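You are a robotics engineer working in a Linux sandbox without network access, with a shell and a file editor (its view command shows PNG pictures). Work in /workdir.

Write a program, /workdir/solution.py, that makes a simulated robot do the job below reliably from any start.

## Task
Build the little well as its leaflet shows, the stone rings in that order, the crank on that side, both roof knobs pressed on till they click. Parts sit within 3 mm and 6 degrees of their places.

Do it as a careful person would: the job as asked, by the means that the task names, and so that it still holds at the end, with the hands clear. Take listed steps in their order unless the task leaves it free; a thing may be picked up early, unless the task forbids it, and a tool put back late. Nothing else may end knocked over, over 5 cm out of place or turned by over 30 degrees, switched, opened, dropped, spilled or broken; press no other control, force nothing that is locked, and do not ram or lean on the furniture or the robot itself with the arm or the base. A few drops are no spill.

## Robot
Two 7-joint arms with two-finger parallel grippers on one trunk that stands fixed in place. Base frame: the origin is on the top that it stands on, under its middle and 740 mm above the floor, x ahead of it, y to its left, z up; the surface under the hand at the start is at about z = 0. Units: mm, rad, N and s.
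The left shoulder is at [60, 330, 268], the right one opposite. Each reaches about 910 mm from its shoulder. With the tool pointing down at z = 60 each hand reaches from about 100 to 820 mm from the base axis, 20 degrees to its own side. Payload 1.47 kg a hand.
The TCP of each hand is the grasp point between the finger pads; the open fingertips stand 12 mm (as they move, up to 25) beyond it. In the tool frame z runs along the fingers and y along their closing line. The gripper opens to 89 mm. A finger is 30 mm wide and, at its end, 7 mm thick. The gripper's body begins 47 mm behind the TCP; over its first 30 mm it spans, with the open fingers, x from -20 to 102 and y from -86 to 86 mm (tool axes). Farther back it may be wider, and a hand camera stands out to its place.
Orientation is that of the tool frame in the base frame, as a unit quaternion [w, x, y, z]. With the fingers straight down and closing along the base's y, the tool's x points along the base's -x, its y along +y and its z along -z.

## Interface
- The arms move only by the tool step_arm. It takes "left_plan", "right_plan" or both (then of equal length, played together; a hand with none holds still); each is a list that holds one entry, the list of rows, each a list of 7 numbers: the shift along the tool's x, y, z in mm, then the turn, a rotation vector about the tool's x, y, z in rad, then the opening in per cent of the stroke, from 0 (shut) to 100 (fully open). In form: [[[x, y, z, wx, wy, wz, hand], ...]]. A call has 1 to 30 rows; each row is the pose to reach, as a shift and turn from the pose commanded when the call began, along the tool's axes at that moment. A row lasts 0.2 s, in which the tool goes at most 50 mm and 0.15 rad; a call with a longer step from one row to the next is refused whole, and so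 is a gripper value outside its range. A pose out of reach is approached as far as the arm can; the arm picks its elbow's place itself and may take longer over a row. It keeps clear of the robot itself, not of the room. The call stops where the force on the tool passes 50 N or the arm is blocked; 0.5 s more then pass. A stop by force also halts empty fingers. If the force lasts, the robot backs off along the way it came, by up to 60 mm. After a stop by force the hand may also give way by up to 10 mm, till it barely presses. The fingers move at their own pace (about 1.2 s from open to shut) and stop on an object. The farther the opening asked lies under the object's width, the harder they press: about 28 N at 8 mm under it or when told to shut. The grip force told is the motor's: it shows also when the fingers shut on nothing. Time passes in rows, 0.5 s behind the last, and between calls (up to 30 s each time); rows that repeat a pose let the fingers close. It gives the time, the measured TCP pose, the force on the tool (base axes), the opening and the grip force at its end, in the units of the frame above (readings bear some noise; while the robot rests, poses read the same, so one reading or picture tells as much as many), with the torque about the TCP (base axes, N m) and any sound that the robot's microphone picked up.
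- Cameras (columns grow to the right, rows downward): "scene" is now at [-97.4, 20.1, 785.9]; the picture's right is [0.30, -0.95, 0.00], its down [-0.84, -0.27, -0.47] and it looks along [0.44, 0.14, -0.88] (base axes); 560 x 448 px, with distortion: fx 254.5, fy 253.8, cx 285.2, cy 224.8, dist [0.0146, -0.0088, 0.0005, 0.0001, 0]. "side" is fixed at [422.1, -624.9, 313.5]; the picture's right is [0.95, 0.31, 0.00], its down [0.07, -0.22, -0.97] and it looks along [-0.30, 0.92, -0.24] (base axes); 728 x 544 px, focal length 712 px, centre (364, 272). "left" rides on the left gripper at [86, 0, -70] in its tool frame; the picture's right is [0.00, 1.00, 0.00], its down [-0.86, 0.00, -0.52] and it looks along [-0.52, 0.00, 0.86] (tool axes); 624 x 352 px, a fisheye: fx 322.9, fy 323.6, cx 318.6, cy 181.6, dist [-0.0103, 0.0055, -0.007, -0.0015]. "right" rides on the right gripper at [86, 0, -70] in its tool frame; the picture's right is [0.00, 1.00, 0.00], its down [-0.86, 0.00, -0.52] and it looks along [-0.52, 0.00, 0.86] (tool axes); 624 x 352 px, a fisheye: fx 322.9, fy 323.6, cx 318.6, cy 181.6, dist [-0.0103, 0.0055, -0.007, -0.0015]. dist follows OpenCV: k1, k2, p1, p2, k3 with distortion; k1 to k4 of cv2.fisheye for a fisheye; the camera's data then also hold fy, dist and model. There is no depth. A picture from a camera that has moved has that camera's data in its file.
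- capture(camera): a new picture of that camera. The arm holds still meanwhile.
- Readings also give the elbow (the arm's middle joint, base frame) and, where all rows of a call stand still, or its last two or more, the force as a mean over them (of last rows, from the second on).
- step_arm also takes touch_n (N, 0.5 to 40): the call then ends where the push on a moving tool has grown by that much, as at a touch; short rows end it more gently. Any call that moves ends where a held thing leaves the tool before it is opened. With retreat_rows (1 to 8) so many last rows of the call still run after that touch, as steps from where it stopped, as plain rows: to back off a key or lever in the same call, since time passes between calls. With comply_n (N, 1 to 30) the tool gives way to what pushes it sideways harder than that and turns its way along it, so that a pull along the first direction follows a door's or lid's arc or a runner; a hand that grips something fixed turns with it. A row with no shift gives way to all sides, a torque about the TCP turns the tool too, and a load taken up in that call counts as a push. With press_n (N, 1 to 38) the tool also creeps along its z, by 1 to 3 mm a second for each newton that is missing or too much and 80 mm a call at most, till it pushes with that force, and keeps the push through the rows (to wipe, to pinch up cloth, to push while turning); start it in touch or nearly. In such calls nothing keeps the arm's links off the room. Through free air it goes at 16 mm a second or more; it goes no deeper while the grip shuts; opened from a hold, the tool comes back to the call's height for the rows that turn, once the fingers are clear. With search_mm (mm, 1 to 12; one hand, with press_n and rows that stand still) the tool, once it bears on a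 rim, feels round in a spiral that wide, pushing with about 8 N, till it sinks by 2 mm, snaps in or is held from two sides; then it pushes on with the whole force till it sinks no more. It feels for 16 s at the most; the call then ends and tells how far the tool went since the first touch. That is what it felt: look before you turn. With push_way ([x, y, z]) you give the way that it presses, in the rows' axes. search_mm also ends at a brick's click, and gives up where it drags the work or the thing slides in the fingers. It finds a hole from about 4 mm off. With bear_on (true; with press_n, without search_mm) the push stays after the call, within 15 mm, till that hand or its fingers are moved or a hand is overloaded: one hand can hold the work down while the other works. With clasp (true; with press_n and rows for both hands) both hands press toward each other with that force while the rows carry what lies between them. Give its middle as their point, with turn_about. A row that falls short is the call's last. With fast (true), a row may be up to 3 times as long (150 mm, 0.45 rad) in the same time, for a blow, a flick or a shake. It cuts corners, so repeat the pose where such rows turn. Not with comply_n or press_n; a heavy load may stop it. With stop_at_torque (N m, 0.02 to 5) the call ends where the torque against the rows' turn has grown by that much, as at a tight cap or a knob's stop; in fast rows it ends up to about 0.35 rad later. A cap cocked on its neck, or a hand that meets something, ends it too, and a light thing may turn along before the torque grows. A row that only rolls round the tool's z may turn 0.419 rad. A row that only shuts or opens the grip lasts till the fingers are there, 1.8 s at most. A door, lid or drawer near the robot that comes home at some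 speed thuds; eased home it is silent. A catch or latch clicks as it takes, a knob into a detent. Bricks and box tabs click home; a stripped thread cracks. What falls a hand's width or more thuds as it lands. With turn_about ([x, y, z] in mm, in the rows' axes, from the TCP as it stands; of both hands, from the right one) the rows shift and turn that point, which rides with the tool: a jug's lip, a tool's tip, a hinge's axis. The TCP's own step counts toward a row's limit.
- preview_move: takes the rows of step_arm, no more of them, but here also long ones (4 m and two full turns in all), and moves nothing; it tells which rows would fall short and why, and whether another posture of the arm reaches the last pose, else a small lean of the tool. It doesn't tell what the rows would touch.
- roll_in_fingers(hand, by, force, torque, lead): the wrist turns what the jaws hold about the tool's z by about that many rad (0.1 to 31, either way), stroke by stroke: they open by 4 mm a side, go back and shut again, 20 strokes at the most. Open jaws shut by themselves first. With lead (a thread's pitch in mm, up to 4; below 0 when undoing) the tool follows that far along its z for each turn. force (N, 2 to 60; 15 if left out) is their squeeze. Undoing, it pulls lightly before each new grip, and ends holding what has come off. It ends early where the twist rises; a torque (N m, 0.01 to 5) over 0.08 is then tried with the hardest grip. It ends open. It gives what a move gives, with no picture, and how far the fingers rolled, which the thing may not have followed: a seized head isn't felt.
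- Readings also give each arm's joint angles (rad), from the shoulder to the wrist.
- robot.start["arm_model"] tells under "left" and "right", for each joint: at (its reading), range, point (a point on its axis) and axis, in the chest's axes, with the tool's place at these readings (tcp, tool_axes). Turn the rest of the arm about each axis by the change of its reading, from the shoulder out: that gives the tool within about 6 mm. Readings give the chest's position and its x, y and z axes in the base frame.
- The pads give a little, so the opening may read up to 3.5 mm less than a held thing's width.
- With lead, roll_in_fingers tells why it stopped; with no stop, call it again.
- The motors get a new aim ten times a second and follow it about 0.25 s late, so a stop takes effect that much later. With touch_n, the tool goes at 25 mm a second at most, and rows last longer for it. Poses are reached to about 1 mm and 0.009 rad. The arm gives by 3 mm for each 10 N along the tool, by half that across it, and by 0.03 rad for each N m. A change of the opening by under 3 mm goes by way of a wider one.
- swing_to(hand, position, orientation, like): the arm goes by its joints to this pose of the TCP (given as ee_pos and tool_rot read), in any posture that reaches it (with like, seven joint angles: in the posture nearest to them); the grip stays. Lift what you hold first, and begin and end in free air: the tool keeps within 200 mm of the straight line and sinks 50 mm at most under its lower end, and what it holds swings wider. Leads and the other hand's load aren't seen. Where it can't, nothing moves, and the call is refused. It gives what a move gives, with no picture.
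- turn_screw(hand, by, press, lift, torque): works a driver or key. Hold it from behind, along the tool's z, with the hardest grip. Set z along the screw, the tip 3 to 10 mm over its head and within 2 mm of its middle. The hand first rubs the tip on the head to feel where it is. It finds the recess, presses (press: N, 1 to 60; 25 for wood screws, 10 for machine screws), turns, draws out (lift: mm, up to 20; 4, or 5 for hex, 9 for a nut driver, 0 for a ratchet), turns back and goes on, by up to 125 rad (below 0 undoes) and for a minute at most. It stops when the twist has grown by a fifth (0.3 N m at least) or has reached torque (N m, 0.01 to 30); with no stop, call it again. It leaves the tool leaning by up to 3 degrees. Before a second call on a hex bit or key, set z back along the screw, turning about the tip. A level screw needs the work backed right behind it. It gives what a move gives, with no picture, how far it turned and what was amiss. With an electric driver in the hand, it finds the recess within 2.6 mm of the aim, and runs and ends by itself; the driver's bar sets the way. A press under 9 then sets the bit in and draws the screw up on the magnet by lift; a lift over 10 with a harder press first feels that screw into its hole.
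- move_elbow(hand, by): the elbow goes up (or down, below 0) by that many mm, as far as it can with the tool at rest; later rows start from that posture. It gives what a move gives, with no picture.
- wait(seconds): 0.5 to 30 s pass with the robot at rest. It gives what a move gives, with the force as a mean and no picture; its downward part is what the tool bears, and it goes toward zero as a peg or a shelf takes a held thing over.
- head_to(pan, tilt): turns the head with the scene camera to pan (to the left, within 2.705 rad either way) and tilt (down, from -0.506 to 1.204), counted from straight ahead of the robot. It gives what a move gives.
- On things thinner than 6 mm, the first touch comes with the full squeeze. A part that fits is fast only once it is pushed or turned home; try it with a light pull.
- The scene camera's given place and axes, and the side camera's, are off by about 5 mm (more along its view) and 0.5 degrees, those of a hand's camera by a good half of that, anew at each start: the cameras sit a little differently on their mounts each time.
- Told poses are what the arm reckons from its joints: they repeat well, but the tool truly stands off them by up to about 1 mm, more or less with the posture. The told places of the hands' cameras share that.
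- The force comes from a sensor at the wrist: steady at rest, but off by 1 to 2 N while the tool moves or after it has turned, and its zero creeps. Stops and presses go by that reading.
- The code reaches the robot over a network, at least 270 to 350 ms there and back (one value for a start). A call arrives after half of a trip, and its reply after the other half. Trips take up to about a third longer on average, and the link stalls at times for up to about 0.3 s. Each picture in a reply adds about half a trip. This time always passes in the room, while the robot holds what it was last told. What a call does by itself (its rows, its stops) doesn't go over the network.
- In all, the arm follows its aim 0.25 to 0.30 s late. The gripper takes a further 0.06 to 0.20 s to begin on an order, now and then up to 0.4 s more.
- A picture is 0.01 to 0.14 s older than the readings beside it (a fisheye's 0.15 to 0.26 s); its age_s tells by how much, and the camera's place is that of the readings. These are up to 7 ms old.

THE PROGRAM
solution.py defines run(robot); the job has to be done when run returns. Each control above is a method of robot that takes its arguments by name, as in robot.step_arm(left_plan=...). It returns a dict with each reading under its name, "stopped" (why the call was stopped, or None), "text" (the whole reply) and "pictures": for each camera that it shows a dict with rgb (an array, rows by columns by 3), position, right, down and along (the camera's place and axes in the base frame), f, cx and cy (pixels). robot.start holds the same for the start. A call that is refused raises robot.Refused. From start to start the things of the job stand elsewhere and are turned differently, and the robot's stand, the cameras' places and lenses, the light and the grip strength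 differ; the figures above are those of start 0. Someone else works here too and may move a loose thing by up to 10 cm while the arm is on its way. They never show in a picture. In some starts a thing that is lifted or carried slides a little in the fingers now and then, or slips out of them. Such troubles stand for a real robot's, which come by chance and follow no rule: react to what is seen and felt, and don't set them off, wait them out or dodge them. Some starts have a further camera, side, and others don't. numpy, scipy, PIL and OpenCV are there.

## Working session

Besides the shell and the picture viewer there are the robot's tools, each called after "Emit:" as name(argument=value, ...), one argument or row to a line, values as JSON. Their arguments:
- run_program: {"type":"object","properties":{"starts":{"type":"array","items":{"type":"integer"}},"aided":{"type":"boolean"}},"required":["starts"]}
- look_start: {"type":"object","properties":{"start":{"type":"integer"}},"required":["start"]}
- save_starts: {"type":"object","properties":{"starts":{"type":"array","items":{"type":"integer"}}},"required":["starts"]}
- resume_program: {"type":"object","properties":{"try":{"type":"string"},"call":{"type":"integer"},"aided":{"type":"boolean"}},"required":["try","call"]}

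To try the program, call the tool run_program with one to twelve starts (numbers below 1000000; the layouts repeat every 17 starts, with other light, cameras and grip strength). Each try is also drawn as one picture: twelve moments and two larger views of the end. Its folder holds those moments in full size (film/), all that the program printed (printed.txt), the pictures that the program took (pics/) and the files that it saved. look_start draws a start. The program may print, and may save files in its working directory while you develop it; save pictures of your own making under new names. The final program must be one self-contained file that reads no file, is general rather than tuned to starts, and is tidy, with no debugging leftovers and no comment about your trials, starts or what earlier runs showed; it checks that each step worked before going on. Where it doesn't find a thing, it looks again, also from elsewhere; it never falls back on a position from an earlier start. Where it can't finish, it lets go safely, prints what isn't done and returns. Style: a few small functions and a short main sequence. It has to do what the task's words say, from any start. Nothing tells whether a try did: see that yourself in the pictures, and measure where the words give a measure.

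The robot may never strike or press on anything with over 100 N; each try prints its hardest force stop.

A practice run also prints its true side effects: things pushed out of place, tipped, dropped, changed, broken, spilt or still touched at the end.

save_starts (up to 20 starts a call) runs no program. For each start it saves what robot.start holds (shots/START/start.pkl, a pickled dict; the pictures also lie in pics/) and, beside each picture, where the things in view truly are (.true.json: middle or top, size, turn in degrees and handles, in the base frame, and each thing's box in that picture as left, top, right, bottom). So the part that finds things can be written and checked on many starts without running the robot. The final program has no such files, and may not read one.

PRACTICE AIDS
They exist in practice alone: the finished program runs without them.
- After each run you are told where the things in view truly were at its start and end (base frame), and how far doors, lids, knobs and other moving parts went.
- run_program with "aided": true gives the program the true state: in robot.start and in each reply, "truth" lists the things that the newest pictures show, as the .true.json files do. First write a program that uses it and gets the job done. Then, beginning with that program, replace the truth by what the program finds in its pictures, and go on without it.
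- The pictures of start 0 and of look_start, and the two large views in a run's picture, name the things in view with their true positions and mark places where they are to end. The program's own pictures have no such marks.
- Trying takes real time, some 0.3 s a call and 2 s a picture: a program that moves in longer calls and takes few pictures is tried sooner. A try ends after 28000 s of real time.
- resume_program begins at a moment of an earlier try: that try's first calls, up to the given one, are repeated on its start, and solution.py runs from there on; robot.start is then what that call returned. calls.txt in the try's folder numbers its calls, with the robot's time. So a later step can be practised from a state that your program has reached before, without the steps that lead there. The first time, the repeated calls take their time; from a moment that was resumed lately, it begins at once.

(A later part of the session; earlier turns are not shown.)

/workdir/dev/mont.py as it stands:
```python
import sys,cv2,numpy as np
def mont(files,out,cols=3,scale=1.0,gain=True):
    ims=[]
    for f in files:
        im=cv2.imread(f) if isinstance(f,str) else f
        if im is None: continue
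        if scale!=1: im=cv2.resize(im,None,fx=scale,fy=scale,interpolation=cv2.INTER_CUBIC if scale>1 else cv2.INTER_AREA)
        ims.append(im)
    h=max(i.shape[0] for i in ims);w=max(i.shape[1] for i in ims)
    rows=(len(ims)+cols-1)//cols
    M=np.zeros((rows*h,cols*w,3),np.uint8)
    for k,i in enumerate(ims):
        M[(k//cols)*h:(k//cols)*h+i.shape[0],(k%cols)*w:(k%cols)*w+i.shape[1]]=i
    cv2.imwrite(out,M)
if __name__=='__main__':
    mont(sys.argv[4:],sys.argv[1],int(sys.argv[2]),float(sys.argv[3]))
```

View /workdir/dev/m.png

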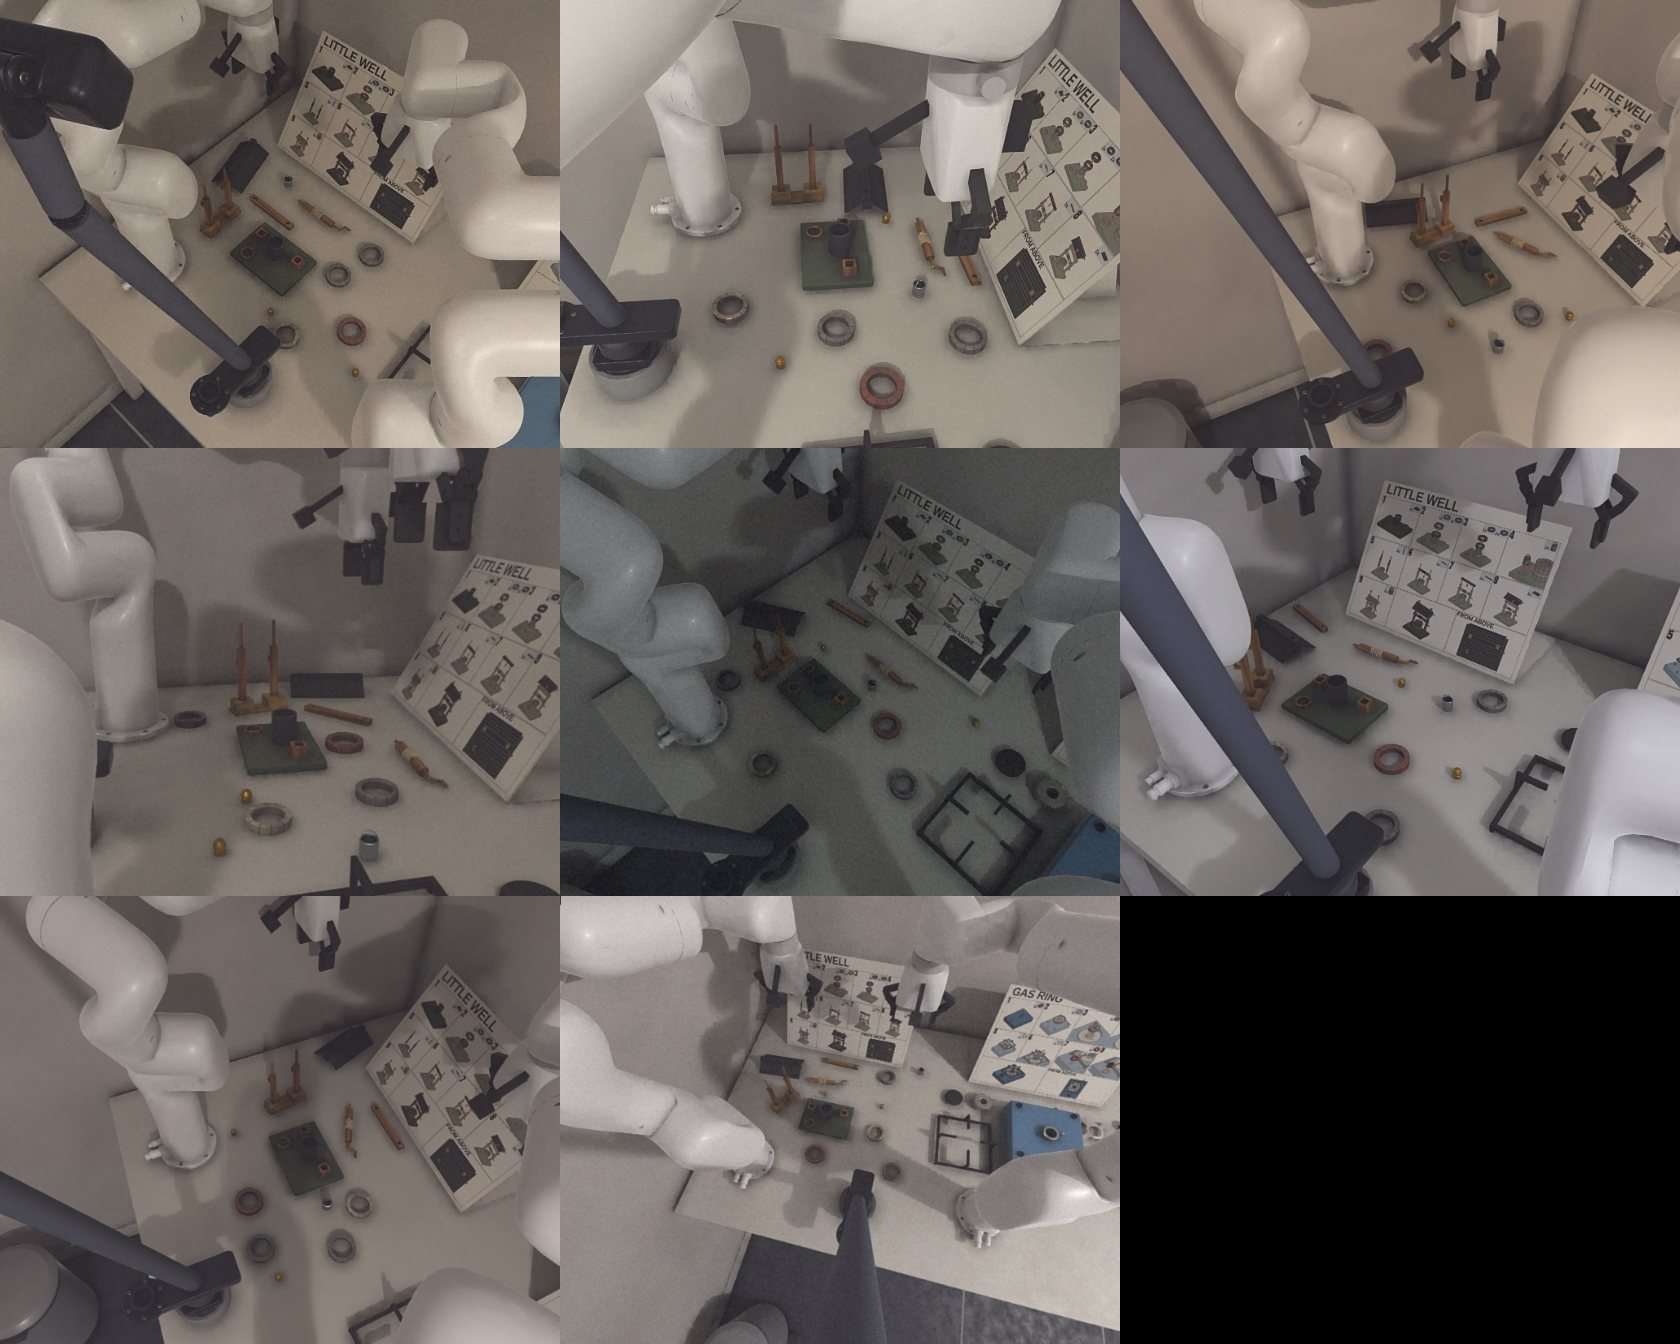

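```bash
cd /workdir; for n in "well base" "post block" "well post" "windlass" "tie beam" "well roof" "toy pail" "well leaflet"; do grep -e "$n" dev/summ.txt | cut -c4-100; done
```

```text
well base          [236.0, 150.0, 30.0]   [156.0, 112.0, 60.0]   yaw    -90 tilt   0 
well base          [286.0, 200.0, 30.0]   [156.0, 112.0, 60.0]   yaw    -90 tilt   0 
well base          [286.0, 200.0, 30.0]   [156.0, 112.0, 60.0]   yaw    -90 tilt   0 
well base          [236.0, 150.0, 30.0]   [156.0, 112.0, 60.0]   yaw    -90 tilt   0 
well base          [236.0, 150.0, 30.0]   [156.0, 112.0, 60.0]   yaw    -90 tilt   0 
well base          [286.0, 200.0, 30.0]   [156.0, 112.0, 60.0]   yaw    -90 tilt   0 
well base          [236.0, 150.0, 30.0]   [156.0, 112.0, 60.0]   yaw    -90 tilt   0 
well base          [286.0, 200.0, 30.0]   [156.0, 112.0, 60.0]   yaw    -90 tilt   0 
well base          [286.0, 200.0, 30.0]   [156.0, 112.0, 60.0]   yaw    -90 tilt   0 
well base          [236.0, 150.0, 30.0]   [156.0, 112.0, 60.0]   yaw    -90 tilt   0 
post block         [226.0, 303.0, 12.0]   [36.0, 100.0, 23.0]    yaw     88 tilt   0 
post block         [299.0, 325.0, 12.0]   [36.0, 100.0, 23.0]    yaw     99 tilt   0 
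post block         [302.0, 350.0, 12.0]   [36.0, 100.0, 23.0]    yaw     99 tilt   0 
post block         [360.0, 339.0, 12.0]   [36.0, 100.0, 23.0]    yaw     88 tilt   0 
post block         [231.0, 308.0, 12.0]   [36.0, 100.0, 23.0]    yaw     92 tilt   0 
post block         [267.0, 326.0, 12.0]   [36.0, 100.0, 23.0]    yaw     94 tilt   0 
post block         [279.0, 380.0, 12.0]   [36.0, 100.0, 23.0]    yaw    103 tilt   0 
post block         [236.0, 395.0, 12.0]   [36.0, 100.0, 23.0]    yaw    121 tilt   0 
post block         [305.0, 361.0, 12.0]   [36.0, 100.0, 23.0]    yaw     98 tilt   0 
post block         [267.0, 298.0, 12.0]   [36.0, 100.0, 23.0]    yaw     58 tilt   0 
well post          [196.0, 310.0, 84.0]   [12.0, 24.0, 157.0]    yaw    178 tilt   0 
well post          [256.0, 308.0, 84.0]   [12.0, 24.0, 157.0]    yaw    178 tilt   0 
well post          [271.0, 723.0, 84.0]   [12.0, 24.0, 157.0]    yaw    176 tilt   0 
well post          [331.0, 719.0, 84.0]   [12.0, 24.0, 157.0]    yaw    176 tilt   0 
well post          [268.0, 327.0, 84.0]   [12.0, 24.0, 157.0]    yaw   -171 tilt   0 
well post          [328.0, 336.0, 84.0]   [12.0, 24.0, 157.0]    yaw   -171 tilt   0 
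well post          [200.0, 332.0, 84.0]   [12.0, 24.0, 157.0]    yaw    173 tilt   0 
well post          [260.0, 325.0, 84.0]   [12.0, 24.0, 157.0]    yaw    173 tilt   0 
well post          [181.0, 345.0, 84.0]   [12.0, 24.0, 157.0]    yaw    164 tilt   0 
well post          [239.0, 328.0, 84.0]   [12.0, 24.0, 157.0]    yaw    164 tilt   0 
well post          [271.0, 352.0, 84.0]   [12.0, 24.0, 157.0]    yaw   -171 tilt   0 
well post          [331.0, 361.0, 84.0]   [12.0, 24.0, 157.0]    yaw   -171 tilt   0 
well post          [202.0, 336.0, 84.0]   [12.0, 24.0, 157.0]    yaw   -174 tilt   0 
well post          [262.0, 342.0, 84.0]   [12.0, 24.0, 157.0]    yaw   -174 tilt   0 
well post          [177.0, 277.0, 84.0]   [12.0, 24.0, 157.0]    yaw   -179 tilt   0 
well post          [237.0, 278.0, 84.0]   [12.0, 24.0, 157.0]    yaw   -179 tilt   0 
well post          [330.0, 346.0, 84.0]   [12.0, 24.0, 157.0]    yaw    178 tilt   0 
well post          [390.0, 344.0, 84.0]   [12.0, 24.0, 157.0]    yaw    178 tilt   0 
well post          [200.0, 313.0, 84.0]   [12.0, 24.0, 157.0]    yaw   -178 tilt   0 
well post          [260.0, 315.0, 84.0]   [12.0, 24.0, 157.0]    yaw   -178 tilt   0 
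well post          [196.0, 372.0, 84.0]   [12.0, 24.0, 157.0]    yaw   -177 tilt   0 
well post          [256.0, 375.0, 84.0]   [12.0, 24.0, 157.0]    yaw   -177 tilt   0 
well post          [237.0, 330.0, 84.0]   [12.0, 24.0, 157.0]    yaw   -176 tilt   0 
well post          [297.0, 334.0, 84.0]   [12.0, 24.0, 157.0]    yaw   -176 tilt   0 
well post          [248.0, 379.0, 84.0]   [12.0, 24.0, 157.0]    yaw   -167 tilt   0 
well post          [307.0, 393.0, 84.0]   [12.0, 24.0, 157.0]    yaw   -167 tilt   0 
well post          [237.0, 334.0, 84.0]   [12.0, 24.0, 157.0]    yaw    178 tilt   0 
well post          [297.0, 332.0, 84.0]   [12.0, 24.0, 157.0]    yaw    178 tilt   0 
well post          [207.0, 385.0, 84.0]   [12.0, 24.0, 157.0]    yaw   -149 tilt   0 
well post          [259.0, 416.0, 84.0]   [12.0, 24.0, 157.0]    yaw   -149 tilt   0 
well post          [274.0, 363.0, 84.0]   [12.0, 24.0, 157.0]    yaw   -172 tilt   0 
well post          [333.0, 372.0, 84.0]   [12.0, 24.0, 157.0]    yaw   -172 tilt   0 
well post          [245.0, 320.0, 84.0]   [12.0, 24.0, 157.0]    yaw    148 tilt   0 
well post          [295.0, 288.0, 84.0]   [12.0, 24.0, 157.0]    yaw    148 tilt   0 
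windlass           [357.0, 243.0, 6.0]    [142.0, 16.0, 28.0]    yaw   -116 tilt  75 
windlass           [429.0, 578.0, 6.0]    [142.0, 16.0, 28.0]    yaw    -62 tilt  75 
windlass           [442.0, 204.0, 6.0]    [142.0, 16.0, 28.0]    yaw    -96 tilt  75 
windlass           [380.0, 72.0, 6.0]     [142.0, 16.0, 28.0]    yaw    -77 tilt  75 
windlass           [434.0, 108.0, 6.0]    [142.0, 16.0, 28.0]    yaw   -103 tilt  75 
windlass           [437.0, 114.0, 6.0]    [142.0, 16.0, 28.0]    yaw    -90 tilt  75 
windlass           [435.0, 150.0, 6.0]    [142.0, 16.0, 28.0]    yaw    -80 tilt  75 
windlass           [396.0, 144.0, 6.0]    [142.0, 16.0, 28.0]    yaw    -90 tilt  75 
windlass           [453.0, 248.0, 6.0]    [142.0, 16.0, 28.0]    yaw    -97 tilt  75 
windlass           [396.0, 144.0, 6.0]    [142.0, 16.0, 28.0]    yaw    -90 tilt  75 
windlass           [449.0, 208.0, 6.0]    [142.0, 16.0, 28.0]    yaw    -89 tilt  75 
windlass           [432.0, 212.0, 6.0]    [142.0, 16.0, 28.0]    yaw    -60 tilt  75 
windlass           [471.0, 116.0, 6.0]    [142.0, 16.0, 28.0]    yaw    -90 tilt  75 
windlass           [445.0, 132.0, 6.0]    [142.0, 16.0, 28.0]    yaw    -89 tilt  75 
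windlass           [466.0, 278.0, 6.0]    [142.0, 16.0, 28.0]    yaw    -85 tilt  75 
windlass           [411.0, 226.0, 6.0]    [142.0, 16.0, 28.0]    yaw   -118 tilt  75 
windlass           [372.0, 189.0, 6.0]    [142.0, 16.0, 28.0]    yaw    -86 tilt  75 
tie beam           [433.0, 152.0, 5.0]    [128.0, 16.0, 10.0]    yaw     91 tilt   0 
tie beam           [257.0, 842.0, 5.0]    [128.0, 16.0, 10.0]    yaw     13 tilt   0 
tie beam           [451.0, 362.0, 5.0]    [128.0, 16.0, 10.0]    yaw   -177 tilt   0 
tie beam           [181.0, 399.0, 5.0]    [128.0, 16.0, 10.0]    yaw      0 tilt   0 
tie beam           [425.0, 290.0, 5.0]    [128.0, 16.0, 10.0]    yaw     11 tilt   0 
tie beam           [380.0, 218.0, 5.0]    [128.0, 16.0, 10.0]    yaw     87 tilt   0 
tie beam           [363.0, 171.0, 5.0]    [128.0, 16.0, 10.0]    yaw    -73 tilt   0 
tie beam           [447.0, 160.0, 5.0]    [128.0, 16.0, 10.0]    yaw     88 tilt   0 
tie beam           [392.0, 185.0, 5.0]    [128.0, 16.0, 10.0]    yaw     93 tilt   0 
tie beam           [325.0, 239.0, 5.0]    [128.0, 16.0, 10.0]    yaw     89 tilt   0 
tie beam           [502.0, 178.0, 5.0]    [128.0, 16.0, 10.0]    yaw    -86 tilt   0 
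tie beam           [436.0, 310.0, 5.0]    [128.0, 16.0, 10.0]    yaw    176 tilt   0 
tie beam           [408.0, 319.0, 5.0]    [128.0, 16.0, 10.0]    yaw    134 tilt   0 
tie beam           [498.0, 326.0, 5.0]    [128.0, 16.0, 10.0]    yaw    -81 tilt   0 
tie beam           [480.0, 494.0, 5.0]    [128.0, 16.0, 10.0]    yaw     73 tilt   0 
tie beam           [491.0, 205.0, 5.0]    [128.0, 16.0, 10.0]    yaw     90 tilt   0 
tie beam           [453.0, 159.0, 5.0]    [128.0, 16.0, 10.0]    yaw     88 tilt   0 
well roof          [274.0, 395.0, 18.0]   [140.0, 83.0, 37.0]    yaw    168 tilt   0 
well roof          [419.0, 812.0, 18.0]   [140.0, 83.0, 37.0]    yaw      8 tilt   0 
well roof          [419.0, 452.0, 18.0]   [140.0, 83.0, 37.0]    yaw     14 tilt   0 
well roof          [392.0, 324.0, 18.0]   [140.0, 83.0, 37.0]    yaw   -102 tilt   0 
well roof          [413.0, 441.0, 18.0]   [140.0, 83.0, 37.0]    yaw    149 tilt   0 
well roof          [371.0, 461.0, 18.0]   [140.0, 83.0, 37.0]    yaw    -29 tilt   0 
well roof          [381.0, 331.0, 18.0]   [140.0, 83.0, 37.0]    yaw    -96 tilt   0 
well roof          [267.0, 383.0, 18.0]   [140.0, 83.0, 37.0]    yaw     20 tilt   0 
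well roof          [274.0, 450.0, 18.0]   [140.0, 83.0, 37.0]    yaw     -9 tilt   0 
well roof          [375.0, 387.0, 18.0]   [140.0, 83.0, 37.0]    yaw   -164 tilt   0 
well roof          [358.0, 382.0, 18.0]   [140.0, 83.0, 37.0]    yaw     86 tilt   0 
well roof          [222.0, 428.0, 18.0]   [140.0, 83.0, 37.0]    yaw    -17 tilt   0 
well roof          [423.0, 457.0, 18.0]   [140.0, 83.0, 37.0]    yaw    -10 tilt   0 
well roof          [352.0, 444.0, 18.0]   [140.0, 83.0, 37.0]    yaw    120 tilt   0 
well roof          [378.0, 485.0, 18.0]   [140.0, 83.0, 37.0]    yaw   -100 tilt   0 
well roof          [511.0, 467.0, 18.0]   [140.0, 83.0, 37.0]    yaw     20 tilt   0 
well roof          [396.0, 353.0, 18.0]   [140.0, 83.0, 37.0]    yaw    -87 tilt   0 
toy pail           [178.0, -6.0, 17.0]    [24.0, 20.0, 33.0]     yaw   -168 tilt   0 
toy pail           [384.0, 322.0, 17.0]   [24.0, 20.0, 33.0]     yaw   -105 tilt   0 
toy pail           [491.0, 49.0, 17.0]    [24.0, 20.0, 33.0]     yaw      3 tilt   0 
toy pail           [425.0, -41.0, 17.0]   [24.0, 20.0, 33.0]     yaw    -54 tilt   0 
toy pail           [141.0, -9.0, 17.0]    [24.0, 20.0, 33.0]     yaw     71 tilt   0 
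toy pail           [290.0, 56.0, 17.0]    [24.0, 20.0, 33.0]     yaw    -83 tilt   0 
toy pail           [198.0, -112.0, 17.0]  [24.0, 20.0, 33.0]     yaw     94 tilt   0 
toy pail           [436.0, -53.0, 17.0]   [24.0, 20.0, 33.0]     yaw     63 tilt   0 
toy pail           [299.0, 16.0, 17.0]    [24.0, 20.0, 33.0]     yaw   -119 tilt   0 
toy pail           [413.0, 267.0, 17.0]   [24.0, 20.0, 33.0]     yaw     82 tilt   0 
toy pail           [411.0, 104.0, 17.0]   [24.0, 20.0, 33.0]     yaw   -141 tilt   0 
toy pail           [242.0, 15.0, 17.0]    [24.0, 20.0, 33.0]     yaw    -59 tilt   0 
toy pail           [335.0, -80.0, 17.0]   [24.0, 20.0, 33.0]     yaw    -26 tilt   0 
toy pail           [385.0, 133.0, 17.0]   [24.0, 20.0, 33.0]     yaw    -86 tilt   0 
toy pail           [406.0, 90.0, 17.0]    [24.0, 20.0, 33.0]     yaw    100 tilt   0 
toy pail           [282.0, 79.0, 17.0]    [24.0, 20.0, 33.0]     yaw    -19 tilt   0 
toy pail           [482.0, -118.0, 17.0]  [24.0, 20.0, 33.0]     yaw     69 tilt   0 
well leaflet       [574.0, 79.0, 133.0]   [420.0, 193.0, 265.0]  yaw    -93 tilt   0 
well leaflet       [630.0, 200.0, 133.0]  [420.0, 193.0, 265.0]  yaw    -90 tilt   0 
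well leaflet       [568.0, 146.0, 133.0]  [420.0, 193.0, 265.0]  yaw    -87 tilt   0 
well leaflet       [618.0, 203.0, 133.0]  [420.0, 193.0, 265.0]  yaw    -92 tilt   0 
well leaflet       [592.0, 288.0, 133.0]  [420.0, 193.0, 265.0]  yaw    -86 tilt   0 
well leaflet       [581.0, 141.0, 133.0]  [420.0, 193.0, 265.0]  yaw    -92 tilt   0 
well leaflet       [580.0, 150.0, 133.0]  [420.0, 193.0, 265.0]  yaw    -90 tilt   0 
well leaflet       [625.0, 155.0, 133.0]  [420.0, 193.0, 265.0]  yaw    -91 tilt   0 
well leaflet       [575.0, 156.0, 133.0]  [420.0, 193.0, 265.0]  yaw    -91 tilt   0 
well leaflet       [630.0, 200.0, 133.0]  [420.0, 193.0, 265.0]  yaw    -90 tilt   0 
well leaflet       [633.0, 203.0, 133.0]  [420.0, 193.0, 265.0]  yaw    -90 tilt   0 
well leaflet       [636.0, 161.0, 133.0]  [420.0, 193.0, 265.0]  yaw    -90 tilt   0 
well leaflet       [631.0, 231.0, 133.0]  [420.0, 193.0, 265.0]  yaw    -91 tilt   0 
well leaflet       [622.0, 172.0, 133.0]  [420.0, 193.0, 265.0]  yaw    -91 tilt   0 
well leaflet       [586.0, 155.0, 133.0]  [420.0, 193.0, 265.0]  yaw    -91 tilt   0 
```

```bash
cd /workdir; cat > dev/plan.py <<'E'
import json,glob,numpy as np,cv2
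def truth(s):
    seen={}
    for f in glob.glob(f'/workdir/shots/{s}/pics/*.true.json'):
        for t in json.load(open(f))['things']:
            seen[(t['name'],tuple(t['centre']))]=t
    return list(seen.values())
if __name__=='__main__':
  ims=[]
  for s in range(17):
    im=np.full((400,420,3),255,np.uint8)
    P=lambda x,y:(int((560-y)*0.5),int((720-x)*0.5))
    for t in truth(s):
        a=np.radians(t['yaw']);c=np.array(t['centre'][:2]);u=np.array([np.cos(a),np.sin(a)]);v=np.array([-u[1],u[0]])
        col={'grey':(120,120,120),'red ':(0,0,255),'crea':(0,200,200),'roof':(0,140,255),'toy ':(255,0,0),'wind':(0,150,0)}.get(t['name'][:4],(0,0,0))
        if 'ring' in t['name'] and 'gas' not in t['name'] or 'knob' in t['name'] or 'burner' in t['name']:
            cv2.circle(im,P(*c),int(t['size'][0]/4),col,1)
        else:
            pts=[P(*(c+u*i*t['size'][0]/2+v*j*t['size'][1]/2)) for i,j in((1,1),(1,-1),(-1,-1),(-1,1))]
            cv2.polylines(im,[np.array(pts)],True,col,1); cv2.line(im,P(*c),P(*(c+u*30)),col,1)
    cv2.circle(im,P(60,330),32,(255,0,255),1);cv2.circle(im,P(0,0),20,(255,0,255),1)
    cv2.putText(im,str(s),(5,20),0,0.7,(0,0,0)); cv2.rectangle(im,(0,0),(419,399),(0,0,0))
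    ims.append(im)
  from mont import mont
  mont(ims,'m.png',5)
E
cd dev; python3 plan.py
```

```text
(no output)
```

View /workdir/dev/m.png

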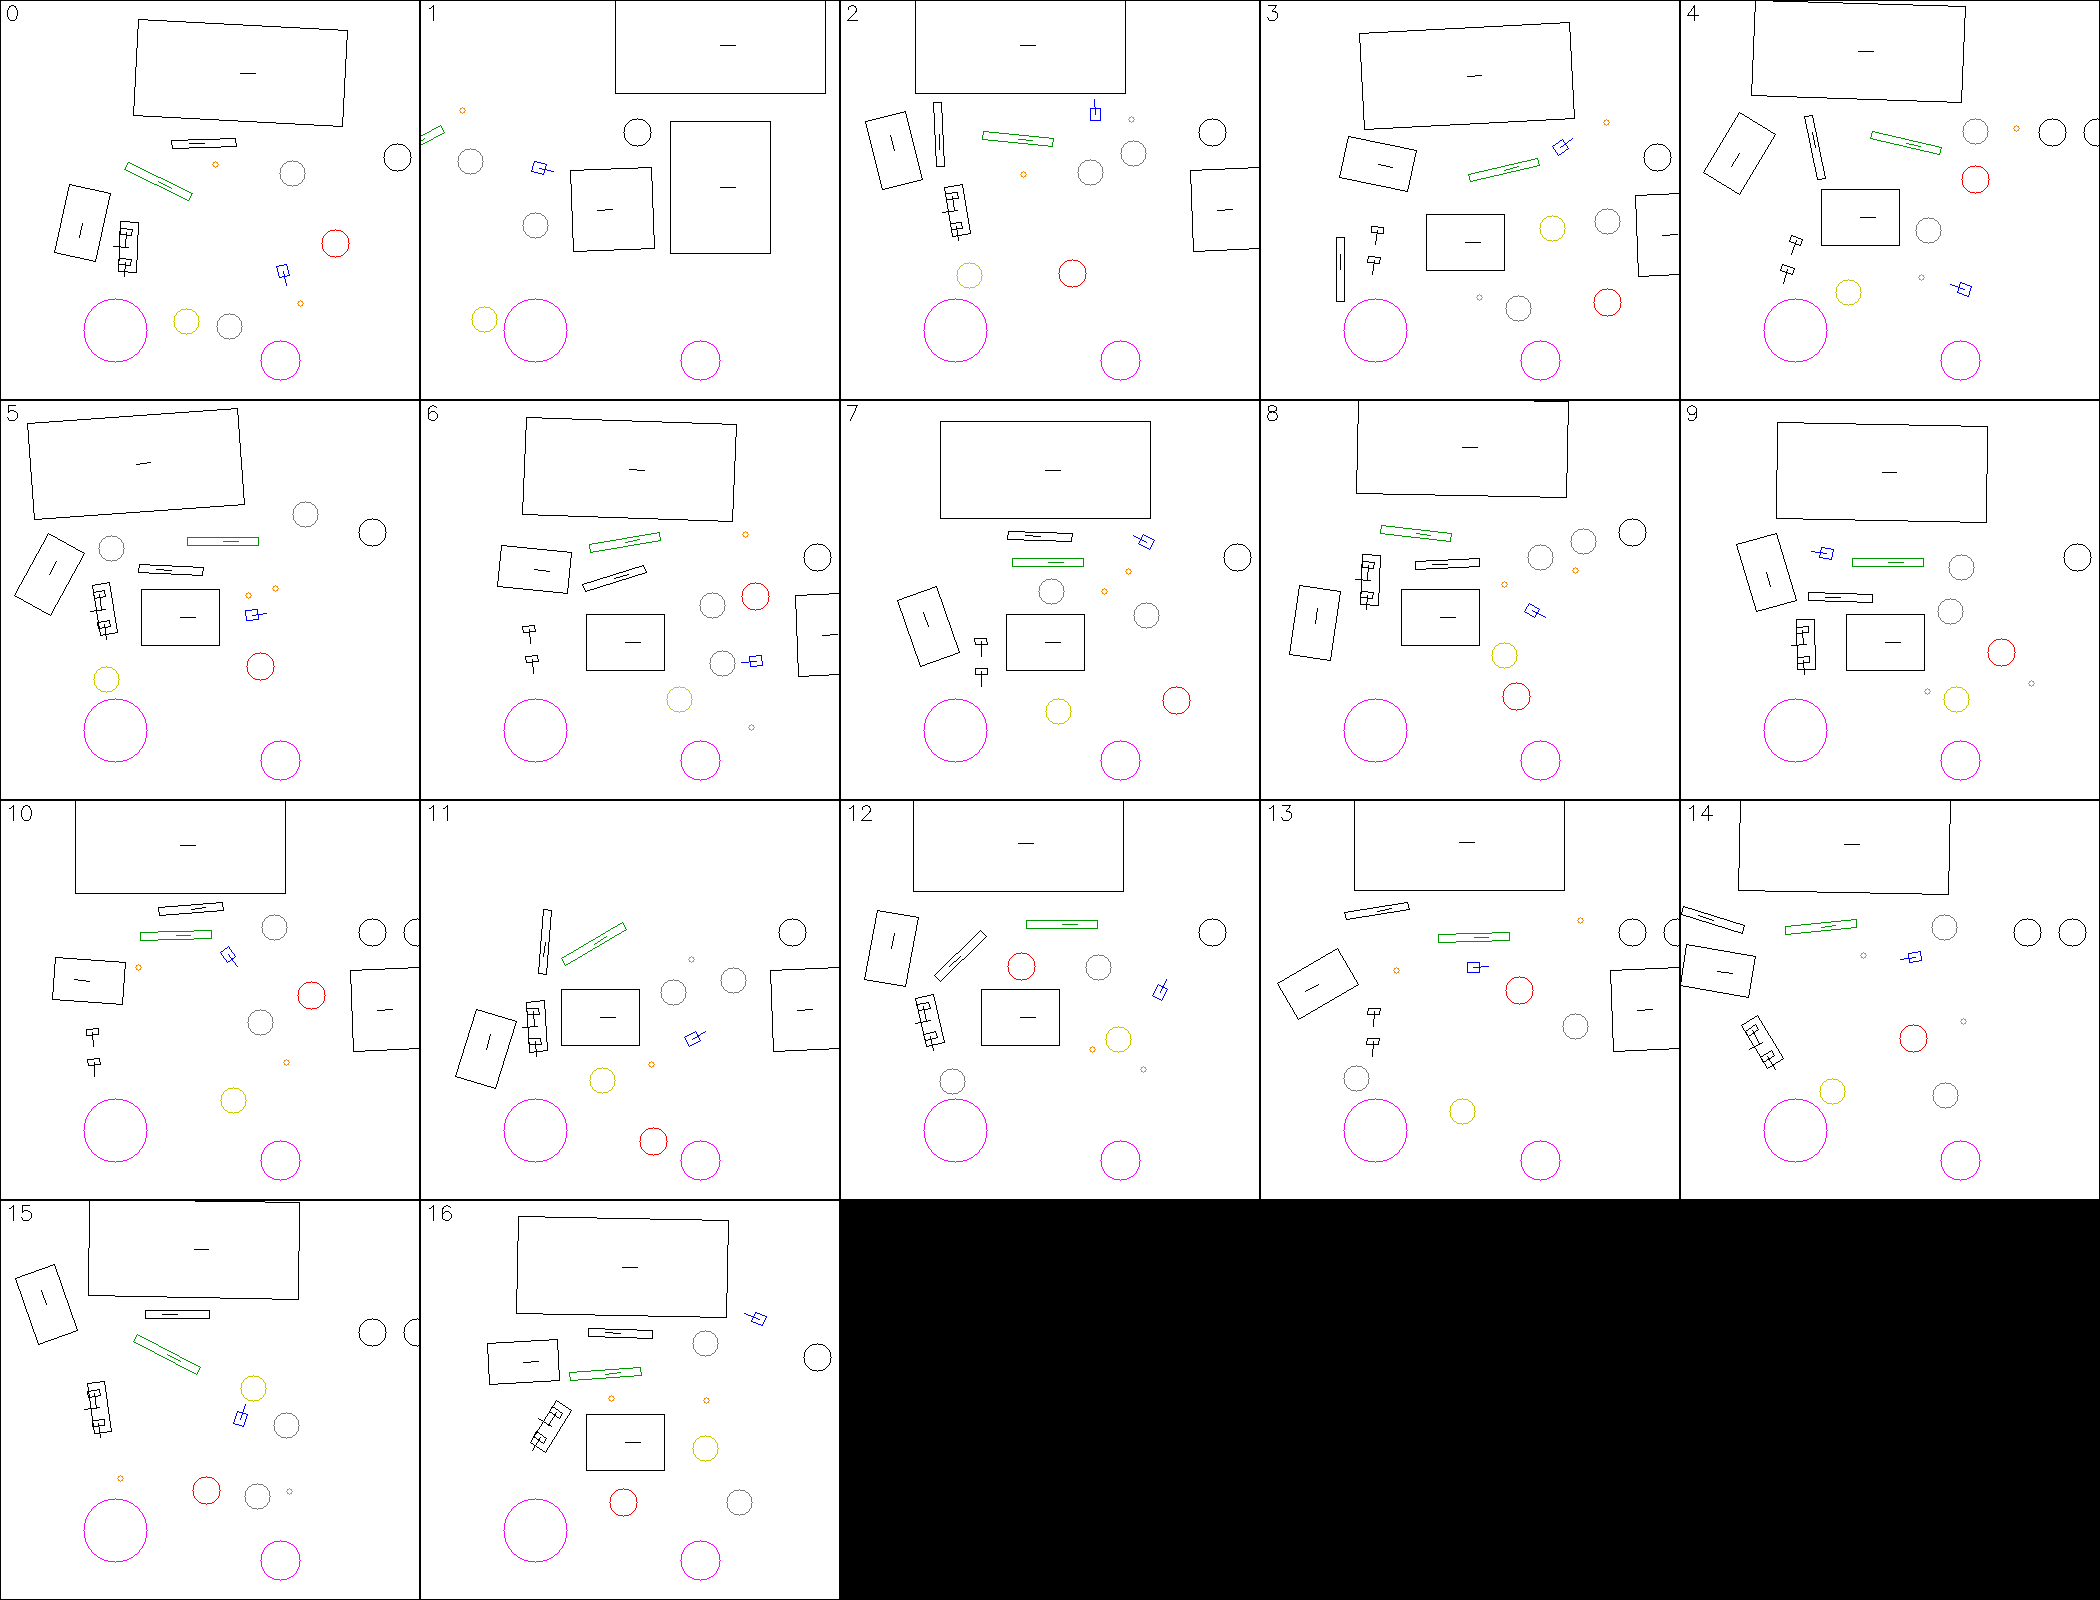

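```bash
cd /workdir; cat > dev/lib0.py <<'E'
import numpy as np, cv2, pickle, time
from scipy.spatial.transform import Rotation as Rot
def quat2R(q): return Rot.from_quat([q[1],q[2],q[3],q[0]]).as_matrix()
def R2quat(R):
    q=Rot.from_matrix(R).as_quat(); return [float(q[3]),float(q[0]),float(q[1]),float(q[2])]
DOWN=np.diag([-1.,1.,-1.])
def rz(d): return Rot.from_euler('z',d,degrees=True).as_matrix()
def ry(d): return Rot.from_euler('y',d,degrees=True).as_matrix()
def rx(d): return Rot.from_euler('x',d,degrees=True).as_matrix()
CAM=np.array([86.,0,-70]); 
class Arm:
    def __init__(s,robot,name):
        s.r=robot;s.n=name;s.last=robot.start;s.grip=s.last[name+'_gripper_width']/88.8*100;s.grip=min(100,s.grip)
    @property
    def p(s): return np.array(s.last[s.n+'_ee_pos'],float)
    @property
    def R(s): return quat2R(s.last[s.n+'_tool_rot'])
    @property
    def F(s): return np.array(s.last[s.n+'_ft_force'],float)
    @property
    def w(s): return s.last[s.n+'_gripper_width']
    def rows(s,p,R,step=45,ang=0.14):
        d=s.R.T@(np.array(p,float)-s.p); w=Rot.from_matrix(s.R.T@R).as_rotvec()
        n=int(max(1,np.ceil(np.linalg.norm(d)/step),np.ceil(np.linalg.norm(w)/ang)))
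        return [[*map(float,d*k/n),*map(float,w*k/n),float(s.grip)] for k in range(1,n+1)]
    def go(s,p,R=None,step=45,hold=0,**kw):
        R=s.R if R is None else R
        while True:
            rows=s.rows(p,R,step); rows+= [rows[-1]]*hold
            s.last=s.r.step_arm(**{s.n+'_plan':[rows[:30]]},**kw)
            if len(rows)<=30 or s.last['stopped']: break
        if s.last['stopped']: print('stopped',s.last['stopped'])
        return s.last
    def hand(s,mm):
        s.grip=float(np.clip(mm/88.8*100,0,100))
        s.last=s.r.step_arm(**{s.n+'_plan':[[[0,0,0,0,0,0,s.grip]]]}); return s.last
    def snap(s,cam=None):
        r=s.r.capture(camera=cam or s.n); return r['pictures'][cam or s.n]
    def camgo(s,c,R): return s.go(np.array(c,float)-R@CAM,R)
E
cat dev/lib0.py > solution.py; cat >> solution.py <<'E'
def run(robot):
    L=Arm(robot,'left'); Rr=Arm(robot,'right')
    print([m for m in dir(robot) if not m.startswith('_')])
    t=time.time()
    r=Rr.go([330,-300,330],DOWN); print(r['text'],list(r), list(r['pictures']),time.time()-t)
    print(robot.preview_move(left_plan=[[[0,0,200,0,0,0,100],[300,0,200,0,0,0,100]]]))
    R=ry(-29)@DOWN
    for c in ([330,79,280],[400,190,300],[400,-30,300],[370,190,210],[370,-30,210],[400,80,260]):
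        r=L.camgo(c,R); print(r['text'][:400]); t=time.time(); p=L.snap(); print(time.time()-t)
    L.go([300,150,300],DOWN)
    for c in ([120,150,250],[150,150,180]):
        L.camgo(c,DOWN); L.snap()
E
```

```text
(no output)
```

Emit:
run_program(
  starts=[0],
  aided=true,
)

```text
start 0: the program ran to its end; ended at 27 s after 19 calls; force stops 0; side effects: none; picture: runs/002_start0/film.png
truly, at the start (base frame, mm): grey stone ring middle [373.0, -25.0, 6.0], turned 173.0 degrees; cream stone ring middle [78.0, 188.0, 6.0], turned -173.0 degrees; grey stone ring middle [67.0, 102.0, 6.0], turned -135.0 degrees; red stone ring middle [233.0, -111.0, 6.0], turned 171.0 degrees; well post middle [196.0, 310.0, 84.0], turned 178.0 degrees; well post middle [256.0, 308.0, 84.0], turned 178.0 degrees; windlass middle [357.0, 243.0, 6.0], turned -116.0 degrees; tie beam middle [433.0, 152.0, 5.0], turned 91.0 degrees; well roof middle [274.0, 395.0, 18.0], turned 168.0 degrees; toy pail middle [178.0, -6.0, 17.0], turned -168.0 degrees; roof knob middle [114.0, -41.0, 9.0], turned 174.0 degrees; roof knob middle [392.0, 129.0, 9.0], turned 166.0 degrees; burner cap middle [406.0, -235.0, 7.0], turned 90.0 degrees; well leaflet middle [574.0, 79.0, 133.0], turned -93.0 degrees; burner crown middle [406.0, -325.0, 11.0], turned -20.0 degrees; post block middle [226.0, 303.0, 12.0], turned 88.0 degrees
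truly, at the end (base frame, mm): grey stone ring middle [373.0, -25.0, 6.0], turned 173.0 degrees; cream stone ring middle [78.0, 188.0, 6.0], turned -173.0 degrees; grey stone ring middle [67.0, 102.0, 6.0], turned -135.0 degrees; red stone ring middle [233.0, -111.0, 6.0], turned 171.0 degrees; well post middle [196.0, 310.0, 84.0], turned 178.0 degrees; well post middle [256.0, 308.0, 84.0], turned 178.0 degrees; windlass middle [357.0, 243.0, 6.0], turned -116.0 degrees; tie beam middle [433.0, 152.0, 5.0], turned 91.0 degrees; well roof middle [274.0, 395.0, 18.0], turned 168.0 degrees; toy pail middle [178.0, -6.0, 17.0], turned -168.0 degrees; roof knob middle [114.0, -41.0, 9.0], turned 174.0 degrees; roof knob middle [392.0, 129.0, 9.0], turned 166.0 degrees; well base middle [236.0, 150.0, 30.0], turned -90.0 degrees; post block middle [226.0, 303.0, 12.0], turned 88.0 degrees; pan support middle [251.0, -275.0, 25.0], turned 92.0 degrees; burner crown middle [406.0, -325.0, 11.0], turned -20.0 degrees
left_ft_torque: [0.01, -0.02, 0.02]
left_gripper_width: 88.8
left_gripper_force: 0.1
left_joint angles: [0.265, -0.351, 0.401, 2.431, -0.283, 0.654, -2.279]
left_elbow: [1.0, 325.1, 560.2]
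right_ee_pos: [330.7, -299.7, 330.0]
right_tool_rot: [0.0, 0.0, 1.0, 0.0]
right_ft_force:
2.4729859828948975
clock: 7.2
left_ee_pos: [509.0, 191.2, 280.0]
left_tool_rot: [0.251, -0.002, 0.968, -0.001]
left_ft_force: [0.3, -0.1, -0.3]
left_ft_torque: [-0.01, 0.02, 0.0]
left_gripper_width: 88.8
left_gripper_force: 0.2
left_joint angles: [0.195, -0.342, 0.145, 2.417, -0.206, 0.592, -2.651]
left_elbow: [10.2, 331.9, 561.0]
right_ee_pos: [330.7, -299.6, 329.9]
right_tool_rot: [0.0, 0.0, 1.0, 0.0]
right_ft_for
1.4825942516326904
clock: 9.6
left_ee_pos: [509.2, -30.3, 281.0]
left_tool_rot: [0.25, -0.001, 0.968, 0.0]
left_ft_force: [0.5, -0.2, -0.6]
left_ft_torque: [-0.02, 0.03, 0.01]
left_gripper_width: 88.8
left_gripper_force: 0.1
left_joint angles: [0.307, 0.089, 0.489, 1.932, -0.543, 0.833, -2.042]
left_elbow: [120.9, 284.9, 556.0]
right_ee_pos: [330.7, -299.7, 330.0]
right_tool_rot: [0.001, 0.0, 1.0, 0.0]
right_ft_forc
1.5101001262664795
clock: 12.3
left_ee_pos: [479.4, 190.3, 190.4]
left_tool_rot: [0.251, 0.0, 0.968, -0.001]
left_ft_force: [0.5, 0.1, -0.6]
left_ft_torque: [-0.02, 0.02, 0.0]
left_gripper_width: 88.8
left_gripper_force: 0.0
left_joint angles: [0.178, -0.295, 0.162, 2.644, -0.368, 0.325, -2.475]
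left_elbow: [24.0, 328.1, 563.1]
right_ee_pos: [330.6, -299.6, 329.9]
right_tool_rot: [0.0, 0.0, 1.0, 0.0]
right_ft_force:
2.1822128295898438
clock: 15.4
left_ee_pos: [479.2, -28.8, 189.9]
left_tool_rot: [0.251, 0.0, 0.968, -0.001]
left_ft_force: [0.6, 0.0, -0.7]
left_ft_torque: [-0.02, 0.02, -0.01]
left_gripper_width: 88.8
left_gripper_force: 0.1
left_joint angles: [0.281, 0.138, 0.531, 2.133, -0.744, 0.651, -1.799]
left_elbow: [134.0, 281.0, 552.1]
right_ee_pos: [330.6, -299.5, 330.0]
right_tool_rot: [0.0, 0.0, 1.0, 0.0]
right_ft_forc
1.6443545818328857
clock: 18.2
left_ee_pos: [509.2, 76.9, 241.0]
left_tool_rot: [0.25, 0.002, 0.968, 0.003]
left_ft_force: [0.6, -0.1, -0.5]
left_ft_torque: [-0.01, 0.04, 0.0]
left_gripper_width: 88.8
left_gripper_force: 0.1
left_joint angles: [0.154, -0.115, 0.422, 2.279, -0.422, 0.581, -2.253]
left_elbow: [71.0, 307.0, 564.9]
right_ee_pos: [330.7, -299.6, 330.0]
right_tool_rot: [0.0, 0.0, 1.0, 0.0]
right_ft_force:
1.8502469062805176
stopped stopped in row 4 (left hand): the arm was blocked; the commanded pose is now the measured one
```

```bash
cd /workdir; ls runs/002_start0 runs/002_start0/pics; head -c 3800 runs/002_start0/printed.txt; cat runs/002_start0/calls.txt | cut -c1-200
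```

```text
runs/002_start0:
calls.txt
film
film.png
pics
printed.txt
solution.py

runs/002_start0/pics:
000_left.json
000_left.png
000_right.json
000_right.png
000_scene.json
000_scene.png
000_side.json
000_side.png
005_left.json
005_left.png
007_left.json
007_left.png
009_left.json
009_left.png
012_left.json
012_left.png
014_left.json
014_left.png
017_left.json
017_left.png
021_left.json
021_left.png
023_left.json
023_left.png
['Refused', 'start']
clock: 2.8
left_ee_pos: [364.7, 285.0, 322.7]
left_tool_rot: [0.0, 0.0, 1.0, 0.0]
left_ft_force: [0.1, 0.0, -0.2]
left_ft_torque: [0.0, 0.01, -0.01]
left_gripper_width: 88.8
left_gripper_force: 0.1
left_joint angles: [0.257, -0.588, -0.08, 2.297, -0.045, 1.429, -2.946]
left_elbow: [-53.9, 363.9, 541.0]
right_ee_pos: [330.5, -299.8, 329.9]
right_tool_rot: [0.0, 0.0, 1.0, 0.0]
right_ft_force: [0.1, 0.4, 0.3]
right_ft_torque: [-0.04, -0.02, 0.01]
right_gripper_width: 88.8
right_gripper_force: 0.2
right_joint angles: [0.499, -0.744, -0.257, 2.349, -0.173, 1.518, -2.824]
right_elbow: [-75.0, -419.0, 518.1]
right joints allow a turn about the tool's z of: [6.283, -1.745]
chest position: [-0.2, 0.0, 268.0]
chest axes: [[1.0, 0.0, 0.0], [0.0, 1.0, 0.0], [0.0, 0.0, 1.0]]
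head pan, tilt: [0.309, 1.086] ['stopped', 'text', 'clock', 'left_ee_pos', 'left_tool_rot', 'left_ft_force', 'left_ft_torque', 'left_gripper_width', 'left_gripper_force', 'left_joint angles', 'left_elbow', 'right_ee_pos', 'right_tool_rot', 'right_ft_force', 'right_ft_torque', 'right_gripper_width', 'right_gripper_force', 'right_joint angles', 'right_elbow', "right joints allow a turn about the tool's z of", 'chest position', 'chest axes', 'head pan, tilt', 'truth', 'pictures'] [] 2.5126125812530518
{'stopped': None, 'text': "left hand would fall short: row 2 (row 2: the arm would meet the robot's body; short by 163.0 mm and 0.0 rad; no clear posture reaches the last pose from here)", 'left hand would fall short': "row 2 (row 2: the arm would meet the robot's body; short by 163.0 mm and 0.0 rad; no clear posture reaches the last pose from here)", 'truth': [{'name': 'grey stone ring', 'centre': [373.0, -25.0, 6.0], 'size': [52.0, 52.0, 12.0], 'yaw': 173.0, 'tilt': 0, 'foot_top_z': [0.0, 12.0]}, {'name': 'cream stone ring', 'centre': [78.0, 188.0, 6.0], 'size': [52.0, 52.0, 12.0], 'yaw': -173.0, 'tilt': 0, 'foot_top_z': [0.0, 12.0]}, {'name': 'grey stone ring', 'centre': [67.0, 102.0, 6.0], 'size': [52.0, 52.0, 12.0], 'yaw': -135.0, 'tilt': 0, 'foot_top_z': [0.0, 12.0]}, {'name': 'red stone ring', 'centre': [233.0, -111.0, 6.0], 'size': [56.0, 56.0, 12.0], 'yaw': 171.0, 'tilt': 0, 'foot_top_z': [0.0, 12.0]}, {'name': 'well post', 'centre': [196.0, 310.0, 84.0], 'size': [12.0, 24.0, 157.0], 'yaw': 178.0, 'tilt': 0, 'foot_top_z': [5.0, 162.0]}, {'name': 'well post', 'centre': [256.0, 308.0, 84.0], 'size': [12.0, 24.0, 157.0], 'yaw': 178.0, 'tilt': 0, 'foot_top_z': [5.0, 162.0]}, {'name': 'windlass', 'centre': [357.0, 243.0, 6.0], 'size': [142.0, 16.0, 28.0], 'yaw': -116.0, 'tilt':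 75, 'foot_top_z': [-5.0, 18.0]}, {'name': 'tie beam', 'centre': [433.0, 152.0, 5.0], 'size': [128.0, 16.0, 10.0], 'yaw': 91.0, 'tilt': 0, 'foot_top_z': [0.0, 10.0]}, {'name': 'well roof', 'centre': [274.0, 395.0, 18.0], 'size': [140.0, 83.0, 37.0], 'yaw': 168.0, 'tilt': 0, 'foot_top_z': [0.0, 37.0]}, {'name': 'toy pail', 'centre': [178.0, -6.0, 17.0], 'size': [24.0, 20.0, 33.0], 'yaw': -168.0, 'tilt': 0, 'foot_top_z': [0.0, 33.0]}, {'name': 'roof knob', 'centre': [114.0, -41.0, 9.0], 'size': [15.0, 15.0, 18.0], 'yaw': 174.0, 'tilt': 0, 'foot_top_z': [0.0, 18.0]}, {'name': 'roof knob', 'centre': [392.0, 129.0, 9.0], 'size': [15.0, 15.0, 18.0], 'yaw': 166.0, 'tilt': 0, 'foot_top_z': [0.0, 18.0]}, {'name': 'pan support', 'centre': [251.0, -275.0, 25.0], 'size': [163.0, 163.0, 50.0], 'yaw': 92.0, 'tilt': 0, 'foot_top_z': [0.0, 50.0]}, {'name': 'burner crown', 'centre': [406.0, -325.0, 11.0], 'size': [57.0, 57.0, 22.0], 'yaw': -20.0, 'tilt': 0, 'foot_top_z': [0.0, 22.0]}, {'name': 'burner cap', 'centre': [406.0, -235.0, 7.0], 'size': [58.0, 58.0, 14.0], 'yaw': 90.0, 'tilt': 0, 'foot_top_z': [0.0, 14.0]}, {'name': 'post block', 'centre': [226.0, 303.0, 12.0], 'size': [36.0, 100.0, 23.0]1 2.8 s step_arm
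2 3.1 s preview_move
3 5.1 s step_arm
4 5.4 s capture
5 7.2 s step_arm
6 7.5 s capture
7 9.6 s step_arm
8 10.0 s capture
9 12.3 s step_arm
10 12.6 s capture
11 15.4 s step_arm
12 15.8 s capture
13 18.2 s step_arm
14 18.5 s capture
15 21.7 s step_arm
16 24.3 s step_arm
17 24.6 s capture
18 26.3 s step_arm
19 26.6 s capture
```

```bash
cd /workdir; python3 - <<'E'
import cv2,glob,sys
sys.path.insert(0,'dev')
from mont import mont
fs=sorted(glob.glob('runs/002_start0/pics/0[0-9][0-9]_left.png'))[1:]
mont([cv2.imread(f)[::-1,::-1].copy() for f in fs],'dev/m.png',2,1.3)
E
tail -c 900 runs/002_start0/printed.txt
```

```text
9.9]
left_tool_rot: [0.251, 0.0, 0.968, -0.001]
left_ft_force: [0.6, 0.0, -0.7]
left_ft_torque: [-0.02, 0.02, -0.01]
left_gripper_width: 88.8
left_gripper_force: 0.1
left_joint angles: [0.281, 0.138, 0.531, 2.133, -0.744, 0.651, -1.799]
left_elbow: [134.0, 281.0, 552.1]
right_ee_pos: [330.6, -299.5, 330.0]
right_tool_rot: [0.0, 0.0, 1.0, 0.0]
right_ft_forc
1.6443545818328857
clock: 18.2
left_ee_pos: [509.2, 76.9, 241.0]
left_tool_rot: [0.25, 0.002, 0.968, 0.003]
left_ft_force: [0.6, -0.1, -0.5]
left_ft_torque: [-0.01, 0.04, 0.0]
left_gripper_width: 88.8
left_gripper_force: 0.1
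left_joint angles: [0.154, -0.115, 0.422, 2.279, -0.422, 0.581, -2.253]
left_elbow: [71.0, 307.0, 564.9]
right_ee_pos: [330.7, -299.6, 330.0]
right_tool_rot: [0.0, 0.0, 1.0, 0.0]
right_ft_force:
1.8502469062805176
stopped stopped in row 4 (left hand): the arm was blocked; the commanded pose is now the measured one
```

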